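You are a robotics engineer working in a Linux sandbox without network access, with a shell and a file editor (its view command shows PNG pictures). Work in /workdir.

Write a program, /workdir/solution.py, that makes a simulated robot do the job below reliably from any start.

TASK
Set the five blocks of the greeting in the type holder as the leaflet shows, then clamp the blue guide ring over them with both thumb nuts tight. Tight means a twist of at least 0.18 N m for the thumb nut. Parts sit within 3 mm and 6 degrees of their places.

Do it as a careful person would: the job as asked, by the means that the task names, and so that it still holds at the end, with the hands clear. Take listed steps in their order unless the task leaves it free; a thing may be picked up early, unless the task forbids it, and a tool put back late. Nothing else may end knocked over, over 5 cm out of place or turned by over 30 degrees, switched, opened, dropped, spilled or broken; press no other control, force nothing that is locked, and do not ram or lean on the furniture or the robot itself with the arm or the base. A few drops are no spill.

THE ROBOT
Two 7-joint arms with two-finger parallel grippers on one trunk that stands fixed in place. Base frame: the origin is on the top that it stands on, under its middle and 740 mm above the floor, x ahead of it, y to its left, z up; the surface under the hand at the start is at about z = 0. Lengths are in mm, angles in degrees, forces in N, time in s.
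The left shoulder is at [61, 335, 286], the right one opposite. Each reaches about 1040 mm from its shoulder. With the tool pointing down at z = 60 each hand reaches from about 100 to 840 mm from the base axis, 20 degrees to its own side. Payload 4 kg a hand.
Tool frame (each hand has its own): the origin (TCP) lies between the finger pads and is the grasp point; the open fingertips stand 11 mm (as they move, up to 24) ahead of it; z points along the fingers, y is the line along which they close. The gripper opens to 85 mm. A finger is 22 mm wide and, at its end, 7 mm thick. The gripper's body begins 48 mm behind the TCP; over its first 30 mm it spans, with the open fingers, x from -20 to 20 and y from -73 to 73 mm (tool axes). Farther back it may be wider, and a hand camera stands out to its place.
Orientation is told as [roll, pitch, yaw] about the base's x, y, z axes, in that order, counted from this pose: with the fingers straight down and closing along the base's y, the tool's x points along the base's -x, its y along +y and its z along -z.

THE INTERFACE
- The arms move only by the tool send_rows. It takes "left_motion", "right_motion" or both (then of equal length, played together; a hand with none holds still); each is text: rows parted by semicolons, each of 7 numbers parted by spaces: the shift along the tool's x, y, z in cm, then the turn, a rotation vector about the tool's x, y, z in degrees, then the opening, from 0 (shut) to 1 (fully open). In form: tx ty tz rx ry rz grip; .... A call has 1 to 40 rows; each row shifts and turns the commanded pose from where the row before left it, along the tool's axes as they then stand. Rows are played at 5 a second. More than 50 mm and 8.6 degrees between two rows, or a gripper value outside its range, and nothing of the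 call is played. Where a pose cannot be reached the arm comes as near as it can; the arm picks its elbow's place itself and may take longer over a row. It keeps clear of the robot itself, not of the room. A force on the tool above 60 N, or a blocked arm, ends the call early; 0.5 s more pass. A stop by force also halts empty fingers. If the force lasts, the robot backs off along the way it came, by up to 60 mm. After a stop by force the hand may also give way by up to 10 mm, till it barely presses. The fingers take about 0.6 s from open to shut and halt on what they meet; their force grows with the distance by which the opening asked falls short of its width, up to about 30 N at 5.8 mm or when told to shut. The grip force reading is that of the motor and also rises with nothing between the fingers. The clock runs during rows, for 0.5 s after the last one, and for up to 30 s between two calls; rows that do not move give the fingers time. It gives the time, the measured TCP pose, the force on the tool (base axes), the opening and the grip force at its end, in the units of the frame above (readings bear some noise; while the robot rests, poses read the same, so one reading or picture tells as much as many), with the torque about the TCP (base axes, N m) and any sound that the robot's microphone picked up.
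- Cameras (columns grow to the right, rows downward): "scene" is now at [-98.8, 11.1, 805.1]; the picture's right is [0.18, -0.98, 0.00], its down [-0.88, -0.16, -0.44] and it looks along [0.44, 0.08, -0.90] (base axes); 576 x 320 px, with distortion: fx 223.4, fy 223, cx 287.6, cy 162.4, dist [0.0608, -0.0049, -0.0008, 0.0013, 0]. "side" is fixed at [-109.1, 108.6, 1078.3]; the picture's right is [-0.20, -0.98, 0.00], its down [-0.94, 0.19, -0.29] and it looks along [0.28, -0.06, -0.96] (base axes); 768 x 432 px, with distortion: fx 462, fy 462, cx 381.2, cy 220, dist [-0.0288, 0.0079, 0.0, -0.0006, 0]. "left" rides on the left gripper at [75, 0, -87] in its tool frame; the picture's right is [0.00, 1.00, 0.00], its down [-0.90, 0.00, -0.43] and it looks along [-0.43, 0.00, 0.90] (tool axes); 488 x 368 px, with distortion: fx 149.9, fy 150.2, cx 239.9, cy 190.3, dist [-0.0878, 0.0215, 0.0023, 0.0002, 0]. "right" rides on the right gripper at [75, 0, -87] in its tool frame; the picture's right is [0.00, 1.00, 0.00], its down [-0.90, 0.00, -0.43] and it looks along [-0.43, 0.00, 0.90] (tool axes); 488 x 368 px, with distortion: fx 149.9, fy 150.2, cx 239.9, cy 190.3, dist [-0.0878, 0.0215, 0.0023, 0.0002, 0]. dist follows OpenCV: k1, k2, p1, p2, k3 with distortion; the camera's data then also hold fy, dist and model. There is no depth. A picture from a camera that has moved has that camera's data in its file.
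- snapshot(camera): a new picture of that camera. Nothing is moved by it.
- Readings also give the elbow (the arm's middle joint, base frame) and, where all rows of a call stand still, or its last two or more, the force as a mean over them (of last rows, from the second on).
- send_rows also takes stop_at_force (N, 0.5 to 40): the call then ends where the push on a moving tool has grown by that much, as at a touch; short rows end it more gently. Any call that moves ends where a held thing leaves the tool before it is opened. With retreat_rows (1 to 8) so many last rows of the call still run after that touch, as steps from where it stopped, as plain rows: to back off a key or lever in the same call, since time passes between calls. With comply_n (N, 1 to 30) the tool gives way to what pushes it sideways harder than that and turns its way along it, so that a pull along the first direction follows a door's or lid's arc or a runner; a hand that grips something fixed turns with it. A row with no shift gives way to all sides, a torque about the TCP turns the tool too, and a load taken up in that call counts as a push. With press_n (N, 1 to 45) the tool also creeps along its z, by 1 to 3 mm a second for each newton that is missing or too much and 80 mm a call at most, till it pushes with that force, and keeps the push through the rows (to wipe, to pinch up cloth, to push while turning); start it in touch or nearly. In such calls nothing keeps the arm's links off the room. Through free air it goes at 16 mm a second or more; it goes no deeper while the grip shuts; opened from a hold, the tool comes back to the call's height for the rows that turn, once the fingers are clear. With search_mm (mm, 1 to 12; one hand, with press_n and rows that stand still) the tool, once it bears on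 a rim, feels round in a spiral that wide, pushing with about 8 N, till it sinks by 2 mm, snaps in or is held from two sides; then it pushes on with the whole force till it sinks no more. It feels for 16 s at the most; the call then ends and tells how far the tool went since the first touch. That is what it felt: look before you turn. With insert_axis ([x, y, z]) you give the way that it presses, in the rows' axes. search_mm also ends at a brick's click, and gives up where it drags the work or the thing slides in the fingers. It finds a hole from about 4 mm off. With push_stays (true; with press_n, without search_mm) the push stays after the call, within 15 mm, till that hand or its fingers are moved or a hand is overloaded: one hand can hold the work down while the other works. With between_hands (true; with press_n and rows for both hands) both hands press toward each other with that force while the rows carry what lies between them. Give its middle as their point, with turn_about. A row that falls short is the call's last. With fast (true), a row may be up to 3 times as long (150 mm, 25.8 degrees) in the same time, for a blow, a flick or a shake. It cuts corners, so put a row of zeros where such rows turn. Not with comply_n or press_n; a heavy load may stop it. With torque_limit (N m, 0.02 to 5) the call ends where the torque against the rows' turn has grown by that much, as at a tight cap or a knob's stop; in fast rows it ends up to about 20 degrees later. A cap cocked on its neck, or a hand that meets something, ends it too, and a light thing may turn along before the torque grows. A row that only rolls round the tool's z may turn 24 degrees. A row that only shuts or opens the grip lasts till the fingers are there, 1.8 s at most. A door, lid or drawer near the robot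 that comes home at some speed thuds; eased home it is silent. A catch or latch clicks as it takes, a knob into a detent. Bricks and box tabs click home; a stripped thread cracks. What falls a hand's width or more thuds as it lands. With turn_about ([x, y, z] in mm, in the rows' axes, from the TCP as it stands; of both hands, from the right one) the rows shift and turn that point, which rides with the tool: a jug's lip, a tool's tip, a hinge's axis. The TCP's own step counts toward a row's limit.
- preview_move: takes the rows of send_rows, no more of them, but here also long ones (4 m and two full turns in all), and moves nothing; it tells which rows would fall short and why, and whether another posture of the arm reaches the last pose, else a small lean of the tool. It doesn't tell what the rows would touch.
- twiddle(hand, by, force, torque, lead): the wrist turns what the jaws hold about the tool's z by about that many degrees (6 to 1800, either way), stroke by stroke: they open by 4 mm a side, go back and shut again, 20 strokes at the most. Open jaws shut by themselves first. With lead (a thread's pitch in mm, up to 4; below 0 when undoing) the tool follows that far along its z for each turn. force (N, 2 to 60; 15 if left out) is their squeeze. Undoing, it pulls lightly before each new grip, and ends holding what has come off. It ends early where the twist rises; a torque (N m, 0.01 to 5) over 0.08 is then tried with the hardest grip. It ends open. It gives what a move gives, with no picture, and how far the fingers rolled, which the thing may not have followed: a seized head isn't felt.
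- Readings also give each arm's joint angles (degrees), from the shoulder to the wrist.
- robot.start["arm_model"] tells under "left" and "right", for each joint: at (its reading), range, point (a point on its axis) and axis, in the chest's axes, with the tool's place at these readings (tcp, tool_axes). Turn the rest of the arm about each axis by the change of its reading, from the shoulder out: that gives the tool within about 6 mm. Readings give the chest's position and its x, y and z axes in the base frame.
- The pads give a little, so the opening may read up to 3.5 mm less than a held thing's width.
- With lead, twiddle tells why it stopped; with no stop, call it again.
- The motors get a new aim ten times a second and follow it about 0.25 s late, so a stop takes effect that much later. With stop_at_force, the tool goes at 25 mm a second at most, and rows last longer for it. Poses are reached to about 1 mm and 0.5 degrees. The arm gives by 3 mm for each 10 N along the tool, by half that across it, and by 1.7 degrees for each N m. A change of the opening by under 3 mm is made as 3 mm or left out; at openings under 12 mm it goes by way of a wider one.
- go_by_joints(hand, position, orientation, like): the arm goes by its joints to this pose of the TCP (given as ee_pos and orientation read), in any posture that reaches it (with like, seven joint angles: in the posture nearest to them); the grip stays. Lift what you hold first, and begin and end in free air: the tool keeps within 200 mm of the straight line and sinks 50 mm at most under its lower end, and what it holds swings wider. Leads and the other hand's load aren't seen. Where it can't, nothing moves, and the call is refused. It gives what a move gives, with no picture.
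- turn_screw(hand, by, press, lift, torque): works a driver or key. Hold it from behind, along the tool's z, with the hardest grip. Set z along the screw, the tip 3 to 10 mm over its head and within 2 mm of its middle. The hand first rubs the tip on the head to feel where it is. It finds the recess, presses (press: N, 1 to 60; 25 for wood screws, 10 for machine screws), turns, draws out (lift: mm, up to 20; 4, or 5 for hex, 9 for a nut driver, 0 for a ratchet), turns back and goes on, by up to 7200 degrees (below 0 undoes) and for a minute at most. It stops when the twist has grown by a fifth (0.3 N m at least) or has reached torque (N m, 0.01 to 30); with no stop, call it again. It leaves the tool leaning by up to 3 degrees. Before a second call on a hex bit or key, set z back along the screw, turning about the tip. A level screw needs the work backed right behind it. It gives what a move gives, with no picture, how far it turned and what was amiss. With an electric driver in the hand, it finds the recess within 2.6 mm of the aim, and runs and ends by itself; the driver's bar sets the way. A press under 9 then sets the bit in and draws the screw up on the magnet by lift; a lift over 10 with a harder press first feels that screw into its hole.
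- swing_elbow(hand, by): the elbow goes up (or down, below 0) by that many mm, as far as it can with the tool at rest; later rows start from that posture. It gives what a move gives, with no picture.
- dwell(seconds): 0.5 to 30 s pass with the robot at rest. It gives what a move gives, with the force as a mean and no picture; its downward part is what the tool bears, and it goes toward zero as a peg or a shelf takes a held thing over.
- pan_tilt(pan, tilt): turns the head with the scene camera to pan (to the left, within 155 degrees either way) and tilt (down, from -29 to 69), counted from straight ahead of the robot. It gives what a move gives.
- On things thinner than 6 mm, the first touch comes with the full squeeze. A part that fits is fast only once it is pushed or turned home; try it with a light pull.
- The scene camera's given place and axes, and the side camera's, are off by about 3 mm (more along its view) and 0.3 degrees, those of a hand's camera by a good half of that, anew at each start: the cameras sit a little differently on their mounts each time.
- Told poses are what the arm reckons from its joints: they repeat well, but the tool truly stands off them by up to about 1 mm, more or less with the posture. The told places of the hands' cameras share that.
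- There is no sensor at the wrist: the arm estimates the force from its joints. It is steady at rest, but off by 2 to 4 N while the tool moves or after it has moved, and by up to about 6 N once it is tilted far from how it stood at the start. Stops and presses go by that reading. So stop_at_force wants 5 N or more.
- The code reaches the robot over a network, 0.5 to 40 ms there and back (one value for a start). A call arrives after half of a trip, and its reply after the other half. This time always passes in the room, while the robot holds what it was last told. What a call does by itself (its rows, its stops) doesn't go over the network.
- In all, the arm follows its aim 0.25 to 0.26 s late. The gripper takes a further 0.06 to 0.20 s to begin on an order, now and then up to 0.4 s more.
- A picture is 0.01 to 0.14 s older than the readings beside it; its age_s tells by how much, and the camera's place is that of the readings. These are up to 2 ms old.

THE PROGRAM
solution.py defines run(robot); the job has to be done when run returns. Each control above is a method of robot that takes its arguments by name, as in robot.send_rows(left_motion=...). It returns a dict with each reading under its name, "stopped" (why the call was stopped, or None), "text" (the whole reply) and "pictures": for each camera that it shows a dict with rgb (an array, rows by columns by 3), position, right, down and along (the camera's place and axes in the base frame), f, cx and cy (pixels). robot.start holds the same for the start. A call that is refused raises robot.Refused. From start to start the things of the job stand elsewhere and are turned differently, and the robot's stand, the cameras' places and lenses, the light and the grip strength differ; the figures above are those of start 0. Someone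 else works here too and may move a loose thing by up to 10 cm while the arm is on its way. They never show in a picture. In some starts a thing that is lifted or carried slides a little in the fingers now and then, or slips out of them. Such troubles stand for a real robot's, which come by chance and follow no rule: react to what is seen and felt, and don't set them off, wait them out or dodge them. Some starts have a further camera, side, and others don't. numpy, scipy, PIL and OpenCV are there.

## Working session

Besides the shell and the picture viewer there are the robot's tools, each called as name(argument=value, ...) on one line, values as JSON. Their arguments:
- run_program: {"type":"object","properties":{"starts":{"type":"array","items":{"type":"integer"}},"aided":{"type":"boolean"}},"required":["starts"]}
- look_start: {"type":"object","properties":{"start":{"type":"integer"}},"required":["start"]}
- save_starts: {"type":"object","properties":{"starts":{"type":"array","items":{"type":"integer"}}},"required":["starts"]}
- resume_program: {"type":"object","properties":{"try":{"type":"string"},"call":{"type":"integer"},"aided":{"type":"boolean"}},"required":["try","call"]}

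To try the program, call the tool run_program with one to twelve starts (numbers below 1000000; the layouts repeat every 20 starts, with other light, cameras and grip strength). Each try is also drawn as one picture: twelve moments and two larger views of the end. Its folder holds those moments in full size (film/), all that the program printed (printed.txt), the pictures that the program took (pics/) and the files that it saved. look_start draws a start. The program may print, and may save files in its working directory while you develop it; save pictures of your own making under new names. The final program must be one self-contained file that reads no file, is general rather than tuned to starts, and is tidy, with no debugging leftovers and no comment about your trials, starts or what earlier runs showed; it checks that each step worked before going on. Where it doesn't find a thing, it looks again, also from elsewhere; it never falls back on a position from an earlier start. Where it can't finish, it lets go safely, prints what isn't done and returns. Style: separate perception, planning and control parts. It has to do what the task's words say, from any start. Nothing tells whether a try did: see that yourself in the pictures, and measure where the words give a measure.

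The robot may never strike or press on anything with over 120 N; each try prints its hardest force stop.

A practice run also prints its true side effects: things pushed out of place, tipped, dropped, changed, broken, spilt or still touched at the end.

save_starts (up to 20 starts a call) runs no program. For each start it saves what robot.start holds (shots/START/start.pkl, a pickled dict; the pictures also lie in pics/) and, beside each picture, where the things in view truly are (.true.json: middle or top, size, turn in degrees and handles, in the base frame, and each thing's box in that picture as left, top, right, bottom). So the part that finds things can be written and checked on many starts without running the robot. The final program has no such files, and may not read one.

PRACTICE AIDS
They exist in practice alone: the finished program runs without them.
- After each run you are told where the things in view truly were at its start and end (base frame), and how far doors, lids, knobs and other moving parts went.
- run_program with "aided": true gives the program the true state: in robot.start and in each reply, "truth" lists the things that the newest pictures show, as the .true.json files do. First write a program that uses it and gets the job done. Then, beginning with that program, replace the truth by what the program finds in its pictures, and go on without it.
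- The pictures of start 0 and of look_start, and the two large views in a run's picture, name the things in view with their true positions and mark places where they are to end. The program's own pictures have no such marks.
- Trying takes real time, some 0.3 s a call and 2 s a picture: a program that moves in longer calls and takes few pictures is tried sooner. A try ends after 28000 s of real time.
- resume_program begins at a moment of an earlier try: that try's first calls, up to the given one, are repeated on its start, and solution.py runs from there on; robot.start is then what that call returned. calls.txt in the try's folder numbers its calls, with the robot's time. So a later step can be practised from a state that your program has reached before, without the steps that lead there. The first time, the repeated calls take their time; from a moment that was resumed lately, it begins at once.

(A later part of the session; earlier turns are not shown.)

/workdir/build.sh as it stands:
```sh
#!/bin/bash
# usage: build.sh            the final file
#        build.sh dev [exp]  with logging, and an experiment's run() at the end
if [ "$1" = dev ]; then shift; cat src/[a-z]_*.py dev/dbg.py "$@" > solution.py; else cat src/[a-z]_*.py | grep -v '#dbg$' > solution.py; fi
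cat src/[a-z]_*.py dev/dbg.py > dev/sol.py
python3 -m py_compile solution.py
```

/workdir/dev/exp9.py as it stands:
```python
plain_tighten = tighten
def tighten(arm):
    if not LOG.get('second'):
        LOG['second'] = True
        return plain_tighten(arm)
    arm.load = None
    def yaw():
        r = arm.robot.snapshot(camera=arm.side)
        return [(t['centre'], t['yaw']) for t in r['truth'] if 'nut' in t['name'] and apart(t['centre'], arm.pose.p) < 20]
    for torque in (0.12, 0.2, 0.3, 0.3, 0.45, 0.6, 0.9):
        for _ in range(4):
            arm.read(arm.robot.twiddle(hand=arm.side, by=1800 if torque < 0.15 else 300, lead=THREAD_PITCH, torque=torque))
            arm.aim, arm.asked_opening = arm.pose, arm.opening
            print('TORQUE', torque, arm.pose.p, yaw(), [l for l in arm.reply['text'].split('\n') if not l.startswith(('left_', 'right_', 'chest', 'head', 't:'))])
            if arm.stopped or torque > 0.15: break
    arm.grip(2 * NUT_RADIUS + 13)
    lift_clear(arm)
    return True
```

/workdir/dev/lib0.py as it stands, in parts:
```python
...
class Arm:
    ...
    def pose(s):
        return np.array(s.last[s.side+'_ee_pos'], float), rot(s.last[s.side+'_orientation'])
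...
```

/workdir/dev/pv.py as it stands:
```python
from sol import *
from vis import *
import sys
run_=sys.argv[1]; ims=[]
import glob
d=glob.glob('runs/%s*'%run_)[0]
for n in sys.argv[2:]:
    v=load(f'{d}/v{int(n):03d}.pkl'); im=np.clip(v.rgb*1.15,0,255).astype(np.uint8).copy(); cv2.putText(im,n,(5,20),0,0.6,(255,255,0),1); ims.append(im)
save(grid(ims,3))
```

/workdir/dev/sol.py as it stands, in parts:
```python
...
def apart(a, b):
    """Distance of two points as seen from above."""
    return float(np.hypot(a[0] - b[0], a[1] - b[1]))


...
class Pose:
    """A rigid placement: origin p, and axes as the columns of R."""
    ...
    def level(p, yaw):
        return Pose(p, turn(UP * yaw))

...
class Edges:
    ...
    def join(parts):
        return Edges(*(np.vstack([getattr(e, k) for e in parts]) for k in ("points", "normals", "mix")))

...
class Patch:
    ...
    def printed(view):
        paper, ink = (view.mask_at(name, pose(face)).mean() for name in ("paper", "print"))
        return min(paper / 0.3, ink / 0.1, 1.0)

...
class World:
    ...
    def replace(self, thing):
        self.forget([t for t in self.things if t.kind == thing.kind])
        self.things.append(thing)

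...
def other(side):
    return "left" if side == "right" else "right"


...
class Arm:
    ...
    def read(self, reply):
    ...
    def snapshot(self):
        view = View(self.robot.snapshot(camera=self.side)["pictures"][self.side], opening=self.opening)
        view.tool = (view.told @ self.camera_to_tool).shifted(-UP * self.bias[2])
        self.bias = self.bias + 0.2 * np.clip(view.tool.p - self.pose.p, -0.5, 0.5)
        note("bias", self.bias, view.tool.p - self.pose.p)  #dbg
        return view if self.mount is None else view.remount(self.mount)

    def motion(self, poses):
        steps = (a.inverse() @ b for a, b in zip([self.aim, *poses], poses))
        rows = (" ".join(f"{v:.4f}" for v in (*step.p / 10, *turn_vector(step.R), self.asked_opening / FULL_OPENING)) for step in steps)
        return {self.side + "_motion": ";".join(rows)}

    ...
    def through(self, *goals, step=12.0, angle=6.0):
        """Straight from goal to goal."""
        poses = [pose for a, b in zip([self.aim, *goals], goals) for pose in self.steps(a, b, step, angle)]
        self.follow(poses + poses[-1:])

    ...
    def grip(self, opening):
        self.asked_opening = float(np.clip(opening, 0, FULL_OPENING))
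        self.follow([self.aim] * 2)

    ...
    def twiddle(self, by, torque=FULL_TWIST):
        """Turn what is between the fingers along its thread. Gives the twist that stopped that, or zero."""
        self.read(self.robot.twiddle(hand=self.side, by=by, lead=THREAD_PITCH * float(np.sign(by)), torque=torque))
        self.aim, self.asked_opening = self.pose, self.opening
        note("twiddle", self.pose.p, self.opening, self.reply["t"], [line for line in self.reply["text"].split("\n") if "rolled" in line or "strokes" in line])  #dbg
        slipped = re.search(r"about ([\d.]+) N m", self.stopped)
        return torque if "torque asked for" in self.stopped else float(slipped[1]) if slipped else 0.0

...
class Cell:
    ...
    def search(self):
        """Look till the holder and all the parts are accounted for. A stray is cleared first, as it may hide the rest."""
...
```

```bash
cd /workdir && grep -vE "bias|sureness|likeness|identify" runs/029_start4/printed.txt | awk '/\[4[5-9][0-9]\]/' | cut -c1-170 | head -70; python3 dev/pv.py 029_start4 454 479 485 488 491 494 2>&1 | tail -1; ls runs/029_start4/v4[4-9]*
```

```text
   [453] settle [-0.56  0.15 -0.27  0.    0.01  0.37]
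   [454] view [379. 408.  75.]
   [454] in hand nut [ 0.2 -0.2 -0.   0.   0.   0. ]
   [456] peck [0. 0.] [ 0.1 -0.2  5.7 -0.1 -0.  -0.4]
   [457] twiddle [379.51 406.57  62.4 ] 38.4 963.9 ['fingers rolled: 940.0', 'strokes: 6']
   [458] twiddle [378.71 407.37  59.4 ] 38.4 1035.7 ['fingers rolled: 900.0', 'strokes: 6']
   [459] twiddle [378.71 407.17  60.  ] 38.4 1115.3 ['fingers rolled: 608.0', 'strokes: 7']
   [460] STOP the grip shut on nothing
   [460] twiddle [377.81 403.87  58.5 ] 0.0 1185.5 ['fingers rolled: 274.0', 'strokes: 6']
   [461] STOP the grip shut on nothing
   [461] twiddle [377.81 403.97  55.2 ] 0.0 1199.1 ['fingers rolled: 1.0', 'strokes: 1']
   [463] STOP the jaws are shut, and hold nothing
   [463] twiddle [377.51 403.87  61.6 ] 0.0 1202.4 ['fingers rolled: 0.0', 'strokes: 0']
   [464] STOP the jaws are shut, and hold nothing
   [464] twiddle [377.51 403.87  61.6 ] 0.0 1204.5 ['fingers rolled: 0.0', 'strokes: 0']
   [465] STOP the jaws are shut, and hold nothing
   [465] twiddle [377.51 403.87  61.6 ] 0.0 1206.5 ['fingers rolled: 0.0', 'strokes: 0']
   [470] pressed -0.7
   [474] STOP the jaws are shut, and hold nothing
   [474] twiddle [376.71 411.27  69.6 ] 0.0 1225.8 ['fingers rolled: 0.0', 'strokes: 0']
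   [476] hint nut [377. 412.   8.] 0 0.0 True
   [480] elbow [232. 374. 668.] [217.9 430.  662.9] [ 30.5  26.7  20.8 133.3 -24.1  23.4  24.9]
   [481] view [342. 403.  66.]
   [481] holder fit [335.5  457.4   -0.08] yaw 148.81 tilt 0.00 1.0 56 39
   [484] view [371. 420.  65.]
   [484] holder fit [335.58 456.9   -0.01] yaw 148.81 tilt 0.02 1.0 79 42
   [487] view [386. 414.  66.]
   [487] holder fit [335.65 456.95   0.09] yaw 148.84 tilt 0.00 0.65 47 32
   [490] elbow [247. 373. 661.] [234.1 432.8 654.9] [ 29.   29.1  21.1 127.8 -23.   26.6 -87.4]
   [491] view [374. 402.  65.]
   [491] holder fit [336.09 459.16  -0.12] yaw 146.31 tilt 0.01 0.17 13 24
   [491] holder fit [335.88 459.19  -0.15] yaw 146.68 tilt 0.01 0.18 14 24
   [491] stray nut 463 flat 0.959 [387.01 425.33  38.63] yaw -54.29 tilt 0.00 free 0.963 [387.41 425.3   38.86] yaw 153.04 tilt 11.47
   [491] stray purity 0.95
   [491] found nut [387.01 425.33  38.5 ] yaw -54.29 tilt 0.00 False True
   [491] hint holder [336. 457.  -0.] 0 0.0 False
   [494] view [309. 481.  65.]
   [494] holder fit [335.74 457.02   0.02] yaw 148.83 tilt 0.01 1.0 76 41
   [494] move nut left False True 0 from [387.01 425.33  38.5 ] yaw -54.29 tilt 0.00 to [460.  400.    7.5] yaw -60.00 tilt 0.00 tool [392.97 425.92  58.28] yaw 5.71 tilt
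FileNotFoundError: [Errno 2] No such file or directory: 'runs/029_start4/v479.pkl'
runs/029_start4/v446.pkl
runs/029_start4/v449.pkl
runs/029_start4/v454.pkl
runs/029_start4/v481.pkl
runs/029_start4/v484.pkl
runs/029_start4/v487.pkl
runs/029_start4/v491.pkl
runs/029_start4/v494.pkl
```

```bash
cd /workdir && cat > dev/tw.py <<'E'
import re,glob,sys
for d in sorted(glob.glob('runs/0[12]*')):
    if d[5:8] < sys.argv[1]: continue
    try: lines=open(d+'/printed.txt').read().split('\n')
    except: continue
    seq=[];stop=''
    for l in lines:
        if 'STOP' in l: stop=l
        m=re.search(r"\[(\d+)\] twiddle .*?\] ([\d.]+) [\d.]+ \['fingers rolled: (-?[\d.]+)', 'strokes: (\d+)",l)
        if m:
            s=''
            if '[%s]'%m[1] in stop:
                s='T' if 'torque asked' in stop else '<'+stop.split('STOP')[1].strip()[:60]+'>'
            seq.append('%d/%s%s'%(float(m[3]),m[4],s))
        if 'pressed' in l and seq:
            print(d[5:],' '.join(seq)); seq=[]
    if seq: print(d[5:],' '.join(seq),'...')
E
python3 dev/tw.py 012 | cut -c1-230
```

```text
017_start0 920/6 900/6 373/5T 58/4T
017_start0 900/6 900/6 373/5T 29/2T
017_start7 950/6 900/6 296/4T 101/5T -1/2T -8/2T -850/5 -770/5 -720/5<it has come off its thread and is still held> 940/6 900/6 322/4T 1/2T
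017_start7 950/6 900/6 322/4T 1/2T
018_start10 940/6 900/6 384/5T 120/2 541/8T
018_start10 950/6 900/6 608/7 359/8 299/8T 53/2T
018_start11 930/6 900/6 361/5T 120/2 90/3T
018_start11 940/6 900/6 322/4T
018_start8 900/6 890/6 383/5T 1/2T
018_start8 880/6 900/6 398/5T 1/2T
019_start12 950/6 900/6 720/6 456/8 61/4T 120/2 381/7 222/4T
019_start12 940/6 900/6 720/6 476/5T 120/4 103/5T
019_start13 920/6 900/6 650/8T 120/2 527/8 460/8 30/2T
019_start13 940/6 900/6 433/8 373/9 2/2T 120/2 529/8 2/2T
019_start16 950/6 900/6 321/4T 1/2T
019_start16 960/6 910/6 293/4T 2/2T
021_start14 960/6 900/6 322/4T 1/2T
021_start14 960/6 900/6 320/4T 0/2T
021_start15 940/6 900/6 377/6T 120/2 1/2T
021_start15 940/6 900/6 312/4T 120/4 0/2T
021_start17 950/6 900/6 321/5T 120/5 570/7 114/7T
021_start17 930/6 900/6 333/4T 58/4T
021_start18 920/6 910/6 361/5T 2/2T
021_start18 920/6 900/6 334/4T 1/2T
022_start19 890/6 900/6 373/6T 52/2T
022_start19 900/6 900/6 373/5T 120/2 2/2T
022_start21 920/6 900/6 720/7 473/7T 120/2 203/4T
022_start21 930/6 900/6 428/6 313/10T 21/2T
022_start22 950/6 900/6 322/4T 1/2T
022_start22 940/6 900/6 322/4T 31/2T
022_start23 910/6 900/6 373/5T 1/2T
022_start23 920/6 900/6 361/5T 0/2T
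022_start24 950/6 900/6 322/4T 1/2T
022_start24 940/6 900/6 322/4T 2/2T
022_start25 930/6 900/6 322/4T 1/2T
022_start25 940/6 900/6 322/4T 1/2T
022_start29 910/6 900/6 373/6T 28/2T
022_start29 900/6 900/6 428/6 61/3T 1/2T
022_start6 940/6 900/6 331/4T 2/2T
022_start6 930/6 900/6 322/4T 2/2T
029_start15 940/6 900/6 378/7T 120/6 73/3T
029_start15 940/6 900/6 312/4T 2/2T
029_start2 950/6 900/6 321/4T 57/4T
029_start2 930/6 900/6 322/4T 31/2T
029_start21 920/6 900/6 705/6 727/7 2/2T 30/2T
029_start21 930/6 910/6 425/5T 67/3T
029_start24 950/6 900/6 322/4T 60/3T
029_start24 940/6 900/6 322/4T 57/4T
029_start25 930/6 900/6 420/6 2/5<the arm has no room for the strokes> 2/5<the arm has no room for the strokes> 2/5<the arm has no room for the strokes> 2/5<the arm has no room for the strokes> 2/5<the arm has no room for the stro
029_start3 920/6 900/6 361/5T 1/2T
029_start3 910/6 900/6 373/5T 57/4T
029_start4 950/6 900/6 720/7 172/5T 16/2T
029_start4 940/6 900/6 608/7 274/6<the grip shut on nothing> 1/1<the grip shut on nothing> 0/0<the jaws are shut, and hold nothing> 0/0<the jaws are shut, and hold nothing> 0/0<the jaws are shut, and hold nothing>
029_start4 0/0<the jaws are shut, and hold nothing> ...
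029_start9 910/6 900/6 333/4T 1/2T
029_start9 900/6 900/6 373/5T 1/2T
```

```bash
cd /workdir && ls -t dev | head -70 | tr '\n' ' '; echo; grep -l twiddle dev/*.py | tr '\n' ' '; cat dev/mkresume.py; grep -h -i "about [0-9.]* N m" runs/*/printed.txt | cut -c1-220 | sort | uniq -c | sort -rn | head -5; grep -l "torque_limit" dev/*.py
```

```text
tw.py sol.py exp_short.py sum.sh t32.py t31.py v.png t30.py _resume.py e40.py e41.py mkresume.py t29.py t28.py t27.py t26.py t25.py e30.py t24.py t22.py t23.py t21.py t20.py dbg.py t19.py t18.py t17.py t16.py t15.py t14.py t13.py t12.py t11.py pairs.pkl t10.py pairs.py v1.png t9.py v2.png v4.png v3.png ph.py exp9.py exp8.py t8.py rp.py pz.py pv.py t7.py t2.py t3.py t6.py t5.py t4.py exp7.py exp6.py glyphs.txt mkglyph.py faces.pkl exp5.py expc.py exp4.py t1.py exp3.py truth.py geo2.py geo.py vis.py lib0.py scenes1.png 
dev/exp5.py dev/exp9.py dev/sol.py dev/tw.py # mkresume.py RUN CALL [exp.py] : builds solution.py that goes on from a checkpoint
import sys,glob,base64,subprocess,zlib
d=sorted(glob.glob('runs/%s*'%sys.argv[1]))[0]; n=int(sys.argv[2])
cp=max(int(f[-7:-4]) if f[-8]=='p' else int(f[-8:-4]) for f in glob.glob(d+'/cp*.pkl') if int(f.split('/cp')[1][:-4])<=n)
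data=base64.b64encode(zlib.compress(open(f'{d}/cp{cp:03d}.pkl','rb').read())).decode()
extra=open(sys.argv[3]).read() if len(sys.argv)>3 else 'def go_on(job):\n    job.run()\n'
open('dev/_resume.py','w').write(f'''
import base64, zlib
{extra}
def run(robot):
    LOG['calls'] = {n}
    robot = Counted(robot)
    job = unflat(pickle.loads(zlib.decompress(base64.b64decode("{data}"))), robot)
    for arm in job.cell.arms.values(): arm.read(robot.start)
    go_on(job)
''')
subprocess.run(['./build.sh','dev','dev/_resume.py'],check=True)
print('resume', d.split('/')[-1], n)
      1    [499] STOP it turns too hard, or the strokes slip, at about 0.27 N m
```

```bash
cd /workdir && grep -n -B3 -A8 twiddle dev/exp9.py | cut -c1-200 | head -70; grep -l "twiddle\|rolled" runs/0[01]*/printed.txt | head; grep -h -A12 "rolled" runs/00[5-9]*/printed.txt | cut -c1-200 | head -50
```

```text
9-        return [(t['centre'], t['yaw']) for t in r['truth'] if 'nut' in t['name'] and apart(t['centre'], arm.pose.p) < 20]
10-    for torque in (0.12, 0.2, 0.3, 0.3, 0.45, 0.6, 0.9):
11-        for _ in range(4):
12:            arm.read(arm.robot.twiddle(hand=arm.side, by=1800 if torque < 0.15 else 300, lead=THREAD_PITCH, torque=torque))
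13-            arm.aim, arm.asked_opening = arm.pose, arm.opening
14-            print('TORQUE', torque, arm.pose.p, yaw(), [l for l in arm.reply['text'].split('\n') if not l.startswith(('left_', 'right_', 'chest', 'head', 't:'))])
15-            if arm.stopped or torque > 0.15: break
16-    arm.grip(2 * NUT_RADIUS + 13)
17-    lift_clear(arm)
18-    return True
runs/007_start0/printed.txt
runs/012_start1/printed.txt
runs/013_start2/printed.txt
runs/013_start3/printed.txt
runs/013_start5/printed.txt
runs/016_start7/printed.txt
runs/016_start8/printed.txt
runs/016_start9/printed.txt
runs/017_start0/printed.txt
runs/017_start7/printed.txt
fingers rolled: 720.0
strokes: 5 dict_keys(['stopped', 'text', 't', 'left_ee_pos', 'left_orientation', 'left_wrist_force', 'left_mean force', 'left_torque', 'left_grip_width', 'left_gripper_force', 'left_joint angles', 'le
['t: 163.0', 'left_ee_pos: [525.9, 464.9, 289.4]'] strokes: 5 [] [-0.08, -0.15, -0.09]
tw       [264.1  49.4  60.6] err [0. 0. 0. 0. 0. 0.] F [ 0.   0.4 -0.4] w 38.4 0.1 q [  38.  -146.3]  163.0
   dz -11.008141057031004
['t: 240.0', 'left_ee_pos: [525.9, 464.9, 289.4]'] stopped: the twist at the wrist rose to the torque asked for [] [0.14, 0.08, 0.05]
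tw       [264.2  49.1  59. ] err [0. 0. 0. 0. 0. 0.] F [ 0.9 -0.8 -0.6] w 38.4 0.0 q [ -6.5 -26.2] the twist at the wrist rose to the torque asked for 240.0
   dz -12.608141057031006
holder [-1.   -0.62 -0.14  0.    0.   -0.87] 0.3717948717948718
nut [423.77 -49.77  15.  ] yaw 0.00 tilt 0.00 0.6944444444444444
   settle [-0.1 -0.9 -0.1  0.2  0.  -0.2]
   settle [-0.6  0.1  0.2 -0.3 -0.1 -0.2]
   settle [ 0.5 -0.1 -0.1  0.2 -0.   0.3]
   settle [-0.1 -0.3  0.   0.2  0.  -0.2]
--
fingers rolled: 190.0
strokes: 2
stopped: the grip shut on nothing dict_keys(['stopped', 'text', 't', 'left_ee_pos', 'left_orientation', 'left_wrist_force', 'left_mean force', 'left_torque', 'left_grip_width', 'left_gripper_force', '
holder [3.83 2.75 0.12 0.   0.01 3.12] 0.4057971014492754
day      [424.6 108.8  44.9] err [-0.4 -0.2 -0.1  0.1  0.1 -0. ] F [ 0.3 -0.1  0.1] w 40.0 0.1 q [-38.7 103.7]  299.5
day      [441.6  91.8  44.4] err [ 0.3 -0.3 -0.6  0.1  0.   0.2] F [ 0.2  0.  -0.8] w 40.0 0.0 q [-33.2  84.4]  301.2
day      [424.6  86.   44.7] err [ 0.3 -0.  -0.3  0.1 -0.   0.2] F [ 1.3 -0.8  0.2] w 40.0 0.0 q [-27.2  61.5]  302.9
heart    [255.8 219.4  44.6] err [-0.3 -0.2 -0.4 -0.2  0.1  0.3] F [-0.4 -1.1 -0.4] w 40.0 0.1 q [-14.4   0.3]  308.1
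heart    [283.7 202.2  44.1] err [ 0.2 -0.4 -0.9 -0.  -0.2  0. ] F [ 0.   0.6 -1.3] w 40.0 0.0 q [-21.6  27.6]  310.0
heart    [316.6 213.4  44.7] err [-0.  -0.6 -0.3 -0.1  0.1  0.2] F [ 0.4 -0.9  0.2] w 40.0 0.0 q [-29.   57.4]  311.9
lovely   [194.9 212.7  44.7] err [-0.2 -0.9 -0.3 -0.1  0.1 -0.1] F [ 0.9 -0.5 -1.5] w 40.0 0.1 q [-14.5  -6.6]  317.1
lovely   [222.6 196.3  44.6] err [ 0.1 -0.3 -0.4  0.1 -0.2 -0.1] F [ 0.2 -0.5 -0.3] w 40.0 0.1 q [-22.1  20.3]  319.0
lovely   [254.  209.6  45.8] err [-1.6  1.6  0.8  0.1  0.2 -0. ] F [-1.8  1.8 -1.2] w 40.0 0.1 q [-29.9  49.5]  320.9
a        [95.  93.1 45.1] err [-0.1 -0.5  0.1 -0.  -0.1  0.2] F [ 1.1 -0.3 -0.3] w 40.0 0.0 q [-13.8 -19.7]  326.3
a        [122.   76.   44.6] err [-0.5 -0.6 -0.4  0.1 -0.2 -0. ] F [ 1.2  0.5 -0.8] w 40.0 0.1 q [-21.9   4.9]  328.2
```

```bash
cd /workdir && grep -h TORQUE runs/*/printed.txt | cut -c1-260 | head -30; cat > dev/e50.py <<'E'
def state(arm, tag):
    r = arm.robot.snapshot(camera='scene'); r2 = arm.robot.snapshot(camera=arm.side)
    tr = {t['name'] + str(np.round(np.array(t['centre'][:2]) / 50)): t for t in r['truth'] + r2['truth']}.values()
    print(tag, 'tool', arm.pose.p.round(1), round(arm.pose.yaw, 1), 'w', arm.opening, 'T', arm.reply[arm.side + '_torque'], 'F', arm.reply[arm.side + '_wrist_force'], 'q', arm.joints.round(),
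          [(t['name'][:7], t['centre'], t['yaw']) for t in tr if 'holder' in t['name'] or 'nut' in t['name'] and apart(t['centre'], arm.pose.p) < 25])
def tw(arm, **k):
    arm.read(arm.robot.twiddle(hand=arm.side, lead=1.0, **k)); arm.aim, arm.asked_opening = arm.pose, arm.opening
    print('TW', k, [l for l in arm.reply['text'].split('\n') if not l.startswith(('left_', 'right_', 'chest', 'head'))]); state(arm, '   ')
def go_on(job):
    arm = job.cell.arms[job.main]; arm.load = None; arm.aim, arm.asked_opening = arm.pose, arm.opening
    state(arm, 'start')
    tw(arm, by=280, torque=0.25)
    for _ in range(4):
        arm.grip(0.0); state(arm, 'gripped')
        start = arm.aim
        for i in range(14):
            arm.read(arm.robot.send_rows(**arm.motion([arm.aim @ Pose.level((0, 0, 0.015), 5.0)] * 2)))
            arm.aim = arm.aim @ Pose.level((0, 0, 0.015), 5.0)
            state(arm, 'step')
        arm.grip(38.0)
        arm.through(start, angle=8.0)
        if _ == 1: break
    state(arm, 'end')
    tw(arm, by=120, torque=0.25, force=40)
    tw(arm, by=120, torque=0.25, force=15)
E
python3 dev/mkresume.py 029_start4 458 dev/e50.py
```

```text
TORQUE 0.12 [329.5 231.6  62.1] [([329.0, 232.0, 42.0], -33.0)] ['fingers rolled: 900.0', 'strokes: 6']
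TORQUE 0.12 [329.6 231.6  60.7] [([329.0, 232.0, 39.0], 144.0)] ['fingers rolled: 900.0', 'strokes: 6']
TORQUE 0.12 [329.6 231.4  60.5] [([329.0, 232.0, 38.0], 133.0)] ['fingers rolled: 360.0', 'strokes: 5', 'stopped: the twist at the wrist rose to the torque asked for']
TORQUE 0.2 [329.6 231.2  60.4] [([329.0, 232.0, 38.0], 129.0)] ['fingers rolled: 2.0', 'strokes: 2', 'stopped: the twist at the wrist rose to the torque asked for']
TORQUE 0.3 [330.  231.6  60.2] [([329.0, 232.0, 38.0], 124.0)] ['fingers rolled: 60.0', 'strokes: 3', 'stopped: the twist at the wrist rose to the torque asked for']
TORQUE 0.3 [330.  231.4  59.9] [([329.0, 232.0, 38.0], 123.0)] ['fingers rolled: 113.0', 'strokes: 4', 'stopped: the twist at the wrist rose to the torque asked for']
TORQUE 0.45 [329.8 231.3  59.9] [([329.0, 232.0, 38.0], 121.0)] ['fingers rolled: 300.0', 'strokes: 3']
TORQUE 0.6 [330.4 231.8  59.7] [([329.0, 232.0, 38.0], 119.0)] ['fingers rolled: 300.0', 'strokes: 3']
TORQUE 0.9 [329.9 230.7  60. ] [([329.0, 232.0, 38.0], 118.0)] ['fingers rolled: 300.0', 'strokes: 4']
resume 029_start4 458
```

resume_program(try="029_start4", call=458, aided=true)

```text
start 4: the program ran to its end; ended at 1128 s after 107 calls; force stops 0; side effects: none; picture: runs/030_start4/film.png
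truly, at the start (base frame, mm): type holder middle [333.0, 446.0, 22.0], turned 140.0 degrees; have type block middle [654.0, 484.0, 12.0], turned -163.0 degrees; shortest type block middle [402.0, 284.0, 12.0], turned -138.0 degrees; day type block middle [505.0, 568.0, 12.0], turned 29.0 degrees; heart type block middle [629.0, 524.0, 12.0], turned 62.0 degrees; lovely type block middle [461.0, 354.0, 12.0], turned -4.0 degrees; guide ring middle [272.0, 202.0, 15.0], turned -165.0 degrees; thumb nut middle [255.0, 389.0, 8.0], turned -75.0 degrees; thumb nut middle [237.0, 62.0, 8.0], turned 5.0 degrees; leaflet middle [556.0, 153.0, 133.0], turned -132.0 degrees; ring rest middle [272.0, 202.0, 6.0], turned -165.0 degrees
truly, at the end (base frame, mm): type holder middle [333.0, 445.0, 22.0], turned 140.0 degrees; have type block middle [316.0, 440.0, 18.0], turned 140.0 degrees; shortest type block middle [337.0, 422.0, 18.0], turned 140.0 degrees; day type block middle [333.0, 464.0, 18.0], turned 140.0 degrees; heart type block middle [354.0, 446.0, 18.0], turned 140.0 degrees; lovely type block middle [333.0, 446.0, 18.0], turned 140.0 degrees; guide ring middle [333.0, 445.0, 28.0], turned 140.0 degrees; thumb nut middle [379.0, 407.0, 38.0], turned -93.0 degrees; thumb nut middle [287.0, 484.0, 38.0], turned 76.0 degrees; ring rest middle [272.0, 202.0, 6.0], turned -165.0 degrees; leaflet middle [556.0, 153.0, 133.0], turned -132.0 degrees
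 ho', [333.0, 445.0, 22.0], 140.0), ('thumb n', [379.0, 407.0, 38.0], -92.0)]
step tool [378.2 407.3  58.5] 179.3 w 26.0 T [0.16, 0.21, 0.04] F [0.3, -1.0, 0.1] q [  51.   41.   52.  127.  -54.   39. -140.] [('type ho', [333.0, 445.0, 22.0], 140.0), ('thumb n', [379.0, 407.0, 38.0], -92.0)]
step tool [378.4 407.4  58.6] 174.5 w 26.0 T [0.09, 0.16, -0.05] F [0.1, -0.1, 0.5] q [  52.   42.   54.  127.  -55.   40. -144.] [('type ho', [333.0, 445.0, 22.0], 140.0), ('thumb n', [379.0, 407.0, 38.0], -92.0)]
step tool [378.2 407.4  58.6] 169.2 w 25.6 T [-0.06, 0.05, -0.04] F [-0.1, 0.6, 0.1] q [  53.   42.   55.  126.  -56.   41. -149.] [('type ho', [333.0, 445.0, 22.0], 140.0), ('thumb n', [379.0, 407.0, 38.0], -92.0)]
step tool [378.5 407.4  58.6] 164.3 w 25.2 T [-0.04, 0.13, -0.04] F [0.5, 0.1, -0.1] q [  54.   43.   56.  126.  -57.   41. -153.] [('type ho', [333.0, 445.0, 22.0], 140.0), ('thumb n', [379.0, 407.0, 38.0], -92.0)]
step tool [378.1 407.6  58.7] 159.6 w 25.2 T [0.04, 0.19, 0.23] F [-0.2, -0.3, 0.6] q [  54.   44.   57.  126.  -57.   42. -157.] [('type ho', [333.0, 445.0, 22.0], 140.0), ('thumb n', [379.0, 407.0, 38.0], -92.0)]
step tool [378.2 407.6  58.7] 154.8 w 25.6 T [0.1, 0.25, 0.26] F [0.1, -0.5, 0.1] q [  54.   44.   58.  126.  -58.   43. -161.] [('type ho', [333.0, 445.0, 22.0], 140.0), ('thumb n', [379.0, 407.0, 38.0], -93.0)]
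end tool [378.4 407.1  58.6] -135.6 w 37.6 T [-0.23, 0.24, 0.19] F [0.2, 0.4, 0.2] q [  44.   36.   41.  127.  -44.   32. -106.] [('type ho', [333.0, 445.0, 22.0], 140.0), ('thumb n', [379.0, 407.0, 38.0], -93.0)]
   [560] STOP the twist at the wrist rose to the torque asked for
TW {'by': 120, 'torque': 0.25, 'force': 40} ['t: 1116.0', 'stops so far: 1', 'fingers rolled: 2.0', 'strokes: 2', 'stopped: the twist at the wrist rose to the torque asked for']
    tool [378.6 407.   58.4] -140.3 w 38.4 T [-0.08, 0.31, -0.01] F [0.3, -0.6, 0.4] q [  45.   36.   42.  126.  -45.   34. -109.] [('type ho', [333.0, 445.0, 22.0], 140.0), ('thumb n', [379.0, 407.0, 38.0], -93.0)]
   [563] STOP the twist at the wrist rose to the torque asked for
TW {'by': 120, 'torque': 0.25, 'force': 15} ['t: 1127.4', 'stops so far: 1', 'fingers rolled: 1.0', 'strokes: 2', 'stopped: the twist at the wrist rose to the torque asked for']
    tool [378.7 407.1  58.2] -141.6 w 38.4 T [0.03, 0.02, 0.22] F [-0.5, 1.1, -0.1] q [  45.   36.   42.  126.  -45.   34. -110.] [('type ho', [333.0, 445.0, 22.0], 140.0), ('thumb n', [379.0, 407.0, 38.0], -93.0)]
```

```bash
cd /workdir; sed -e "s/('type ho', //; s/('thumb n', //" runs/030_start4/printed.txt | cut -c1-210 | head -40
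```

```text
start tool [378.7 407.4  59.6] 144.4 w 38.4 T [-0.17, -0.11, 0.03] F [0.1, 0.8, 0.5] q [  55.   45.   60.  126.  -59.   45. -170.] [[333.0, 445.0, 22.0], 140.0), [379.0, 407.0, 39.0], -110.0)]
TW {'by': 280, 'torque': 0.25} ['t: 1065.7', 'stops so far: 1', 'fingers rolled: 280.0', 'strokes: 3']
    tool [378.5 406.9  58.5] -135.8 w 38.4 T [0.2, 0.04, -0.14] F [0.3, -0.8, 1.0] q [  44.   36.   41.  127.  -44.   32. -106.] [[333.0, 445.0, 22.0], 140.0), [379.0, 407.0, 39.0], -31.0)]
gripped tool [378.5 407.   58.6] -135.8 w 25.2 T [0.27, 0.07, -0.15] F [0.2, -0.8, 1.2] q [  44.   36.   41.  127.  -44.   32. -106.] [[333.0, 445.0, 22.0], 140.0), [379.0, 407.0, 39.0], -31.0)]
step tool [378.5 407.   58.6] -140.6 w 25.2 T [0.05, 0.08, 0.03] F [0.0, -0.1, 1.1] q [  45.   36.   42.  126.  -45.   33. -110.] [[333.0, 445.0, 22.0], 140.0), [379.0, 407.0, 39.0], -35.0)]
step tool [378.3 407.   58.6] -145.6 w 25.2 T [0.01, -0.01, 0.07] F [-0.4, -0.3, 0.1] q [  46.   37.   44.  127.  -46.   34. -113.] [[333.0, 445.0, 22.0], 140.0), [379.0, 407.0, 39.0], -40.0)]
step tool [378.3 407.1  58.6] -150.6 w 25.2 T [-0.04, 0.0, -0.05] F [-0.3, -0.1, 0.1] q [  47.   37.   45.  127.  -48.   34. -117.] [[333.0, 445.0, 22.0], 140.0), [379.0, 407.0, 39.0], -45.0)]
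step tool [378.4 407.1  58.6] -155.6 w 25.2 T [0.18, 0.1, -0.06] F [-0.5, 0.0, 1.1] q [  48.   38.   46.  127.  -48.   35. -121.] [[333.0, 445.0, 22.0], 140.0), [379.0, 407.0, 39.0], -50.0)]
step tool [378.3 407.2  58.6] -160.5 w 25.2 T [0.32, 0.21, -0.02] F [-0.6, 0.0, 0.5] q [  48.   39.   48.  126.  -50.   36. -125.] [[333.0, 445.0, 22.0], 140.0), [379.0, 407.0, 39.0], -55.0)]
step tool [378.2 407.3  58.5] -165.7 w 25.2 T [0.1, 0.25, 0.04] F [0.1, -0.6, 0.2] q [  49.   39.   49.  127.  -51.   36. -128.] [[333.0, 445.0, 22.0], 140.0), [379.0, 407.0, 39.0], -60.0)]
step tool [378.2 407.3  58.5] -170.5 w 25.2 T [-0.11, 0.17, 0.25] F [0.8, 0.8, 1.1] q [  50.   40.   50.  127.  -52.   37. -132.] [[333.0, 445.0, 22.0], 140.0), [379.0, 407.0, 39.0], -65.0)]
step tool [378.2 407.4  58.5] -175.7 w 25.2 T [-0.09, -0.04, 0.2] F [0.1, -0.3, 1.1] q [  51.   40.   51.  127.  -53.   38. -136.] [[333.0, 445.0, 22.0], 140.0), [379.0, 407.0, 38.0], -70.0)]
step tool [378.2 407.4  58.5] 179.5 w 25.2 T [0.06, -0.06, 0.2] F [0.0, -0.8, 1.6] q [  51.   41.   52.  127.  -54.   39. -140.] [[333.0, 445.0, 22.0], 140.0), [379.0, 407.0, 38.0], -75.0)]
step tool [378.1 407.4  58.3] 174.4 w 25.2 T [0.0, -0.14, 0.16] F [-0.8, -0.7, 0.8] q [  52.   42.   54.  126.  -55.   40. -145.] [[333.0, 445.0, 22.0], 140.0), [379.0, 407.0, 38.0], -80.0)]
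step tool [378.  407.4  58.3] 169.6 w 25.2 T [0.09, -0.01, 0.12] F [-0.4, -1.4, 0.5] q [  52.   42.   55.  126.  -56.   41. -149.] [[333.0, 445.0, 22.0], 140.0), [379.0, 407.0, 38.0], -85.0)]
step tool [378.1 407.5  58.3] 164.7 w 25.2 T [-0.01, 0.3, 0.23] F [0.7, -0.6, 0.0] q [  53.   43.   56.  126.  -56.   41. -153.] [[333.0, 445.0, 22.0], 140.0), [379.0, 407.0, 38.0], -88.0)]
step tool [377.9 407.7  58.3] 159.5 w 25.6 T [-0.02, 0.17, 0.15] F [0.4, 0.7, -0.7] q [  54.   44.   57.  126.  -57.   42. -157.] [[333.0, 445.0, 22.0], 140.0), [379.0, 407.0, 38.0], -91.0)]
step tool [378.5 407.5  58.3] 154.8 w 26.0 T [0.03, 0.08, 0.14] F [0.6, -0.1, -0.3] q [  55.   44.   58.  126.  -58.   43. -161.] [[333.0, 445.0, 22.0], 140.0), [379.0, 407.0, 38.0], -91.0)]
gripped tool [378.3 406.9  58.3] -135.5 w 25.2 T [-0.04, 0.16, 0.06] F [-1.4, -0.3, 1.4] q [  44.   36.   41.  127.  -44.   32. -106.] [[333.0, 445.0, 22.0], 140.0), [379.0, 407.0, 38.0], -91.0)]
step tool [378.3 407.1  58.3] -140.4 w 25.6 T [-0.01, 0.15, 0.08] F [-0.2, -0.3, 0.9] q [  46.   36.   42.  127.  -45.   33. -110.] [[333.0, 445.0, 22.0], 140.0), [379.0, 407.0, 38.0], -91.0)]
step tool [378.4 407.2  58.3] -145.6 w 26.0 T [-0.01, 0.28, 0.07] F [0.2, -1.0, 0.0] q [  46.   37.   44.  127.  -46.   34. -113.] [[333.0, 445.0, 22.0], 140.0), [379.0, 407.0, 38.0], -91.0)]
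step tool [378.6 407.2  58.3] -150.5 w 26.0 T [0.12, 0.27, 0.18] F [-0.7, -0.5, 0.2] q [  47.   38.   45.  126.  -47.   34. -117.] [[333.0, 445.0, 22.0], 140.0), [379.0, 407.0, 38.0], -92.0)]
step tool [378.5 407.2  58.4] -155.6 w 26.0 T [-0.12, 0.18, 0.1] F [-0.9, 0.1, 0.6] q [  48.   38.   46.  126.  -48.   36. -121.] [[333.0, 445.0, 22.0], 140.0), [379.0, 407.0, 38.0], -92.0)]
step tool [378.5 407.3  58.4] -160.5 w 25.6 T [-0.14, 0.11, -0.11] F [-1.0, 0.5, 0.9] q [  48.   39.   48.  127.  -50.   36. -125.] [[333.0, 445.0, 22.0], 140.0), [379.0, 407.0, 38.0], -92.0)]
step tool [378.5 407.2  58.4] -165.3 w 25.2 T [0.03, 0.19, 0.13] F [0.9, -0.7, 0.0] q [  49.   39.   49.  126.  -51.   37. -128.] [[333.0, 445.0, 22.0], 140.0), [379.0, 407.0, 38.0], -92.0)]
step tool [378.4 407.3  58.5] -170.2 w 25.6 T [-0.05, 0.02, 0.38] F [0.2, -0.2, 0.6] q [  50.   40.   50.  127.  -52.   37. -132.] [[333.0, 445.0, 22.0], 140.0), [379.0, 407.0, 38.0], -92.0)]
step tool [378.5 407.3  58.5] -175.5 w 25.6 T [0.24, 0.07, 0.19] F [0.5, -0.7, 0.1] q [  50.   40.   51.  127.  -53.   38. -136.] [[333.0, 445.0, 22.0], 140.0), [379.0, 407.0, 38.0], -92.0)]
step tool [378.2 407.3  58.5] 179.3 w 26.0 T [0.16, 0.21, 0.04] F [0.3, -1.0, 0.1] q [  51.   41.   52.  127.  -54.   39. -140.] [[333.0, 445.0, 22.0], 140.0), [379.0, 407.0, 38.0], -92.0)]
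step tool [378.4 407.4  58.6] 174.5 w 26.0 T [0.09, 0.16, -0.05] F [0.1, -0.1, 0.5] q [  52.   42.   54.  127.  -55.   40. -144.] [[333.0, 445.0, 22.0], 140.0), [379.0, 407.0, 38.0], -92.0)]
step tool [378.2 407.4  58.6] 169.2 w 25.6 T [-0.06, 0.05, -0.04] F [-0.1, 0.6, 0.1] q [  53.   42.   55.  126.  -56.   41. -149.] [[333.0, 445.0, 22.0], 140.0), [379.0, 407.0, 38.0], -92.0)]
step tool [378.5 407.4  58.6] 164.3 w 25.2 T [-0.04, 0.13, -0.04] F [0.5, 0.1, -0.1] q [  54.   43.   56.  126.  -57.   41. -153.] [[333.0, 445.0, 22.0], 140.0), [379.0, 407.0, 38.0], -92.0)]
step tool [378.1 407.6  58.7] 159.6 w 25.2 T [0.04, 0.19, 0.23] F [-0.2, -0.3, 0.6] q [  54.   44.   57.  126.  -57.   42. -157.] [[333.0, 445.0, 22.0], 140.0), [379.0, 407.0, 38.0], -92.0)]
step tool [378.2 407.6  58.7] 154.8 w 25.6 T [0.1, 0.25, 0.26] F [0.1, -0.5, 0.1] q [  54.   44.   58.  126.  -58.   43. -161.] [[333.0, 445.0, 22.0], 140.0), [379.0, 407.0, 38.0], -93.0)]
end tool [378.4 407.1  58.6] -135.6 w 37.6 T [-0.23, 0.24, 0.19] F [0.2, 0.4, 0.2] q [  44.   36.   41.  127.  -44.   32. -106.] [[333.0, 445.0, 22.0], 140.0), [379.0, 407.0, 38.0], -93.0)]
   [560] STOP the twist at the wrist rose to the torque asked for
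TW {'by': 120, 'torque': 0.25, 'force': 40} ['t: 1116.0', 'stops so far: 1', 'fingers rolled: 2.0', 'strokes: 2', 'stopped: the twist at the wrist rose to the torque asked for']
    tool [378.6 407.   58.4] -140.3 w 38.4 T [-0.08, 0.31, -0.01] F [0.3, -0.6, 0.4] q [  45.   36.   42.  126.  -45.   34. -109.] [[333.0, 445.0, 22.0], 140.0), [379.0, 407.0, 38.0], -93.0)]
   [563] STOP the twist at the wrist rose to the torque asked for
TW {'by': 120, 'torque': 0.25, 'force': 15} ['t: 1127.4', 'stops so far: 1', 'fingers rolled: 1.0', 'strokes: 2', 'stopped: the twist at the wrist rose to the torque asked for']
    tool [378.7 407.1  58.2] -141.6 w 38.4 T [0.03, 0.02, 0.22] F [-0.5, 1.1, -0.1] q [  45.   36.   42.  126.  -45.   34. -110.] [[333.0, 445.0, 22.0], 140.0), [379.0, 407.0, 38.0], -93.0)]
```

```bash
cd /workdir && cat > dev/e51.py <<'E'
def state(arm, tag):
    r = arm.robot.snapshot(camera='scene'); r2 = arm.robot.snapshot(camera=arm.side)
    tr = {t['name'] + str(np.round(np.array(t['centre'][:2]) / 50)): t for t in r['truth'] + r2['truth']}.values()
    print(tag, 'tool', arm.pose.p.round(1), round(arm.pose.yaw, 1), 'w', arm.opening, 'F', arm.reply[arm.side + '_wrist_force'], 'q', arm.joints.round(), 'el', arm.elbow.round(),
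          [(t['centre'], t['yaw']) for t in tr if 'holder' in t['name'] or 'nut' in t['name'] and apart(t['centre'], arm.pose.p) < 25])
def txt(r): return [l for l in r['text'].split('\n') if not l.startswith(('left_', 'right_', 'chest', 'head'))]
def tw(arm, **k):
    arm.read(arm.robot.twiddle(hand=arm.side, lead=1.0, **k)); arm.aim, arm.asked_opening = arm.pose, arm.opening
    print('TW', k, txt(arm.reply)); state(arm, '   ')
def rows(arm, text):
    try:
        print('PREVIEW', text, txt(arm.robot.preview_move(**{arm.side + '_motion': text})))
        arm.read(arm.robot.send_rows(**{arm.side + '_motion': text})); print('ROWS', txt(arm.reply)); state(arm, '   ')
    except Exception as e: print('REFUSED', e)
def go_on(job):
    arm = job.cell.arms[job.main]; arm.load = None; arm.aim, arm.asked_opening = arm.pose, arm.opening
    state(arm, 'start ' + arm.side); print(job.cell.arms[other(arm.side)].pose.p, job.cell.arms[other(arm.side)].elbow)
    tw(arm, by=1800, torque=0.3)
    tw(arm, by=1800, torque=0.3)
    rows(arm, '0 0 0 0 0 0 0.46;0 0 0 0 0 0 0.46')
    rows(arm, '0 0 -0.4 0 0 0 0.46;0 0 -0.4 0 0 0 0.46;0 0 -0.4 0 0 0 0.46;0 0 -1 0 0 0 0.46')
    rows(arm, '0 0 0 0 0 -8 0.46;0 0 0 0 0 -8 0.46;0 0 0 0 0 -8 0.46;0 0 0 0 0 -8 0.46')
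    rows(arm, '0 0 -0.4 0 0 0 0.46;0 0 -0.4 0 0 0 0.46')
    arm.read(arm.robot.swing_elbow(hand=arm.side, by=100.0)); print('SWING', txt(arm.reply)); state(arm, '   ')
    rows(arm, '0 0 -0.4 0 0 0 0.46;0 0 -0.4 0 0 0 0.46')
E
python3 dev/mkresume.py 029_start25 364 dev/e51.py
```

```text
resume 029_start25 364
```

resume_program(try="029_start25", call=364, aided=true)

```text
start 25: the program ran to its end; ended at 691 s after 31 calls; force stops 0; side effects: none; picture: runs/031_start25/film.png
truly, at the start (base frame, mm): type holder middle [443.0, 293.0, 22.0], turned 44.0 degrees; have type block middle [593.0, 215.0, 12.0], turned -72.0 degrees; shortest type block middle [502.0, 183.0, 12.0], turned 175.0 degrees; day type block middle [421.0, 64.0, 12.0], turned 110.0 degrees; heart type block middle [410.0, 403.0, 12.0], turned -74.0 degrees; lovely type block middle [446.0, 454.0, 12.0], turned 55.0 degrees; guide ring middle [308.0, -29.0, 15.0], turned -131.0 degrees; thumb nut middle [212.0, 198.0, 8.0], turned 158.0 degrees; thumb nut middle [304.0, 81.0, 8.0], turned -38.0 degrees; ring rest middle [308.0, -29.0, 6.0], turned -131.0 degrees; leaflet middle [609.0, 13.0, 133.0], turned -135.0 degrees
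truly, at the end (base frame, mm): type holder middle [444.0, 293.0, 22.0], turned 44.0 degrees; have type block middle [440.0, 309.0, 18.0], turned 43.0 degrees; shortest type block middle [420.0, 290.0, 18.0], turned 44.0 degrees; day type block middle [462.0, 290.0, 18.0], turned 44.0 degrees; heart type block middle [442.0, 271.0, 18.0], turned 44.0 degrees; lovely type block middle [444.0, 292.0, 18.0], turned 44.0 degrees; guide ring middle [444.0, 292.0, 28.0], turned 44.0 degrees; thumb nut middle [212.0, 198.0, 8.0], turned 158.0 degrees; thumb nut middle [487.0, 334.0, 38.0], turned -22.0 degrees; leaflet middle [609.0, 13.0, 133.0], turned -135.0 degrees; ring rest middle [308.0, -29.0, 6.0], turned -130.0 degrees
.0, 38.0], -19.0)]
   [370] STOP the twist at the wrist rose to the torque asked for
TW {'by': 1800, 'torque': 0.3} ['t: 683.9', 'fingers rolled: 1.0', 'strokes: 2', 'stopped: the twist at the wrist rose to the torque asked for']
    tool [486.2 333.8  59.9] -156.7 w 38.4 F [-1.6, -0.8, 0.0] q [  28.   44.   42.  108.  -42.   45. -119.] el [314. 474. 589.] [([444.0, 293.0, 22.0], 44.0), ([487.0, 334.0, 38.0], -22.0)]
PREVIEW 0 0 0 0 0 0 0.46;0 0 0 0 0 0 0.46 ['every row is in reach']
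ROWS ['t: 684.8', "left joints allow a turn about the tool's z of: [80.0, -360.0]"]
    tool [486.2 333.8  59.8] -156.7 w 38.4 F [-1.5, -1.0, 0.1] q [  28.   44.   42.  108.  -42.   45. -119.] el [314. 474. 589.] [([444.0, 293.0, 22.0], 44.0), ([487.0, 334.0, 38.0], -22.0)]
PREVIEW 0 0 -0.4 0 0 0 0.46;0 0 -0.4 0 0 0 0.46;0 0 -0.4 0 0 0 0.46;0 0 -1 0 0 0 0.46 ['every row is in reach']
ROWS ['t: 686.2', "left joints allow a turn about the tool's z of: [80.0, -360.0]"]
    tool [486.4 333.9  82.3] -156.7 w 38.4 F [-0.7, -0.9, -0.8] q [  30.   42.   45.  107.  -40.   48. -121.] el [300. 475. 600.] [([444.0, 293.0, 22.0], 44.0), ([487.0, 334.0, 38.0], -22.0)]
PREVIEW 0 0 0 0 0 -8 0.46;0 0 0 0 0 -8 0.46;0 0 0 0 0 -8 0.46;0 0 0 0 0 -8 0.46 ['every row is in reach']
ROWS ['t: 687.5', "left joints allow a turn about the tool's z of: [110.0, -360.0]"]
    tool [486.7 333.2  81.6] -124.5 w 37.9 F [-1.9, -1.4, 0.0] q [ 25.  40.  36. 107. -32.  45. -96.] el [298. 447. 613.] [([444.0, 293.0, 22.0], 44.0), ([487.0, 334.0, 38.0], -22.0)]
PREVIEW 0 0 -0.4 0 0 0 0.46;0 0 -0.4 0 0 0 0.46 ['every row is in reach']
ROWS ['t: 688.5', "left joints allow a turn about the tool's z of: [110.0, -360.0]"]
    tool [486.1 333.8  89.6] -124.6 w 38.4 F [-1.4, -0.5, -1.6] q [ 25.  39.  37. 106. -32.  46. -96.] el [292. 447. 617.] [([444.0, 293.0, 22.0], 44.0), ([487.0, 334.0, 38.0], -22.0)]
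SWING ['t: 689.8', 'left hand out of reach, approached as far as the arm can: row 1']
    tool [486.1 333.8  89.7] -124.7 w 37.9 F [-1.3, -0.7, -0.5] q [  16.   35.   22.  107.  -18.   42. -108.] el [288. 400. 632.] [([444.0, 293.0, 22.0], 44.0), ([487.0, 334.0, 38.0], -22.0)]
PREVIEW 0 0 -0.4 0 0 0 0.46;0 0 -0.4 0 0 0 0.46 ['every row is in reach']
ROWS ['t: 690.7', "left joints allow a turn about the tool's z of: [110.0, -360.0]"]
    tool [486.1 334.   97.5] -124.7 w 38.4 F [-1.3, -0.7, -2.8] q [  16.   34.   22.  106.  -18.   43. -109.] el [283. 400. 636.] [([444.0, 293.0, 22.0], 44.0), ([487.0, 334.0, 38.0], -22.0)]
```

```bash
cd /workdir; cut -c1-330 runs/031_start25/printed.txt | head -12
```

```text
start left tool [485.6 334.7  60.9] 148.6 w 37.9 F [-2.7, -2.9, -0.6] q [  35.   51.   56.  107.  -53.   53. -165.] el [319. 521. 557.] [([444.0, 293.0, 22.0], 44.0), ([487.0, 334.0, 39.0], -16.0)]
[ 399.6  -149.15  470.6 ] [ 130.9 -289.1  699. ]
   [367] STOP the twist at the wrist rose to the torque asked for
TW {'by': 1800, 'torque': 0.3} ['t: 672.2', 'fingers rolled: 322.0', 'strokes: 4', 'stopped: the twist at the wrist rose to the torque asked for']
    tool [486.1 333.7  59.9] -154.7 w 38.4 F [-1.1, -0.3, 0.1] q [  28.   44.   42.  108.  -42.   45. -118.] el [313. 473. 590.] [([444.0, 293.0, 22.0], 43.0), ([487.0, 334.0, 38.0], -19.0)]
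   [370] STOP the twist at the wrist rose to the torque asked for
TW {'by': 1800, 'torque': 0.3} ['t: 683.9', 'fingers rolled: 1.0', 'strokes: 2', 'stopped: the twist at the wrist rose to the torque asked for']
    tool [486.2 333.8  59.9] -156.7 w 38.4 F [-1.6, -0.8, 0.0] q [  28.   44.   42.  108.  -42.   45. -119.] el [314. 474. 589.] [([444.0, 293.0, 22.0], 44.0), ([487.0, 334.0, 38.0], -22.0)]
PREVIEW 0 0 0 0 0 0 0.46;0 0 0 0 0 0 0.46 ['every row is in reach']
ROWS ['t: 684.8', "left joints allow a turn about the tool's z of: [80.0, -360.0]"]
    tool [486.2 333.8  59.8] -156.7 w 38.4 F [-1.5, -1.0, 0.1] q [  28.   44.   42.  108.  -42.   45. -119.] el [314. 474. 589.] [([444.0, 293.0, 22.0], 44.0), ([487.0, 334.0, 38.0], -22.0)]
PREVIEW 0 0 -0.4 0 0 0 0.46;0 0 -0.4 0 0 0 0.46;0 0 -0.4 0 0 0 0.46;0 0 -1 0 0 0 0.46 ['every row is in reach']
```

```bash
cd /workdir && python3 - <<'E'
s=open('dev/e51.py').read()
s=s.replace('''    tw(arm, by=1800, torque=0.3)
    tw(arm, by=1800, torque=0.3)
''','''    print(txt(arm.reply))
''')
open('dev/e52.py','w').write(s)
E
python3 dev/mkresume.py 029_start25 370 dev/e52.py
```

```text
resume 029_start25 370
```

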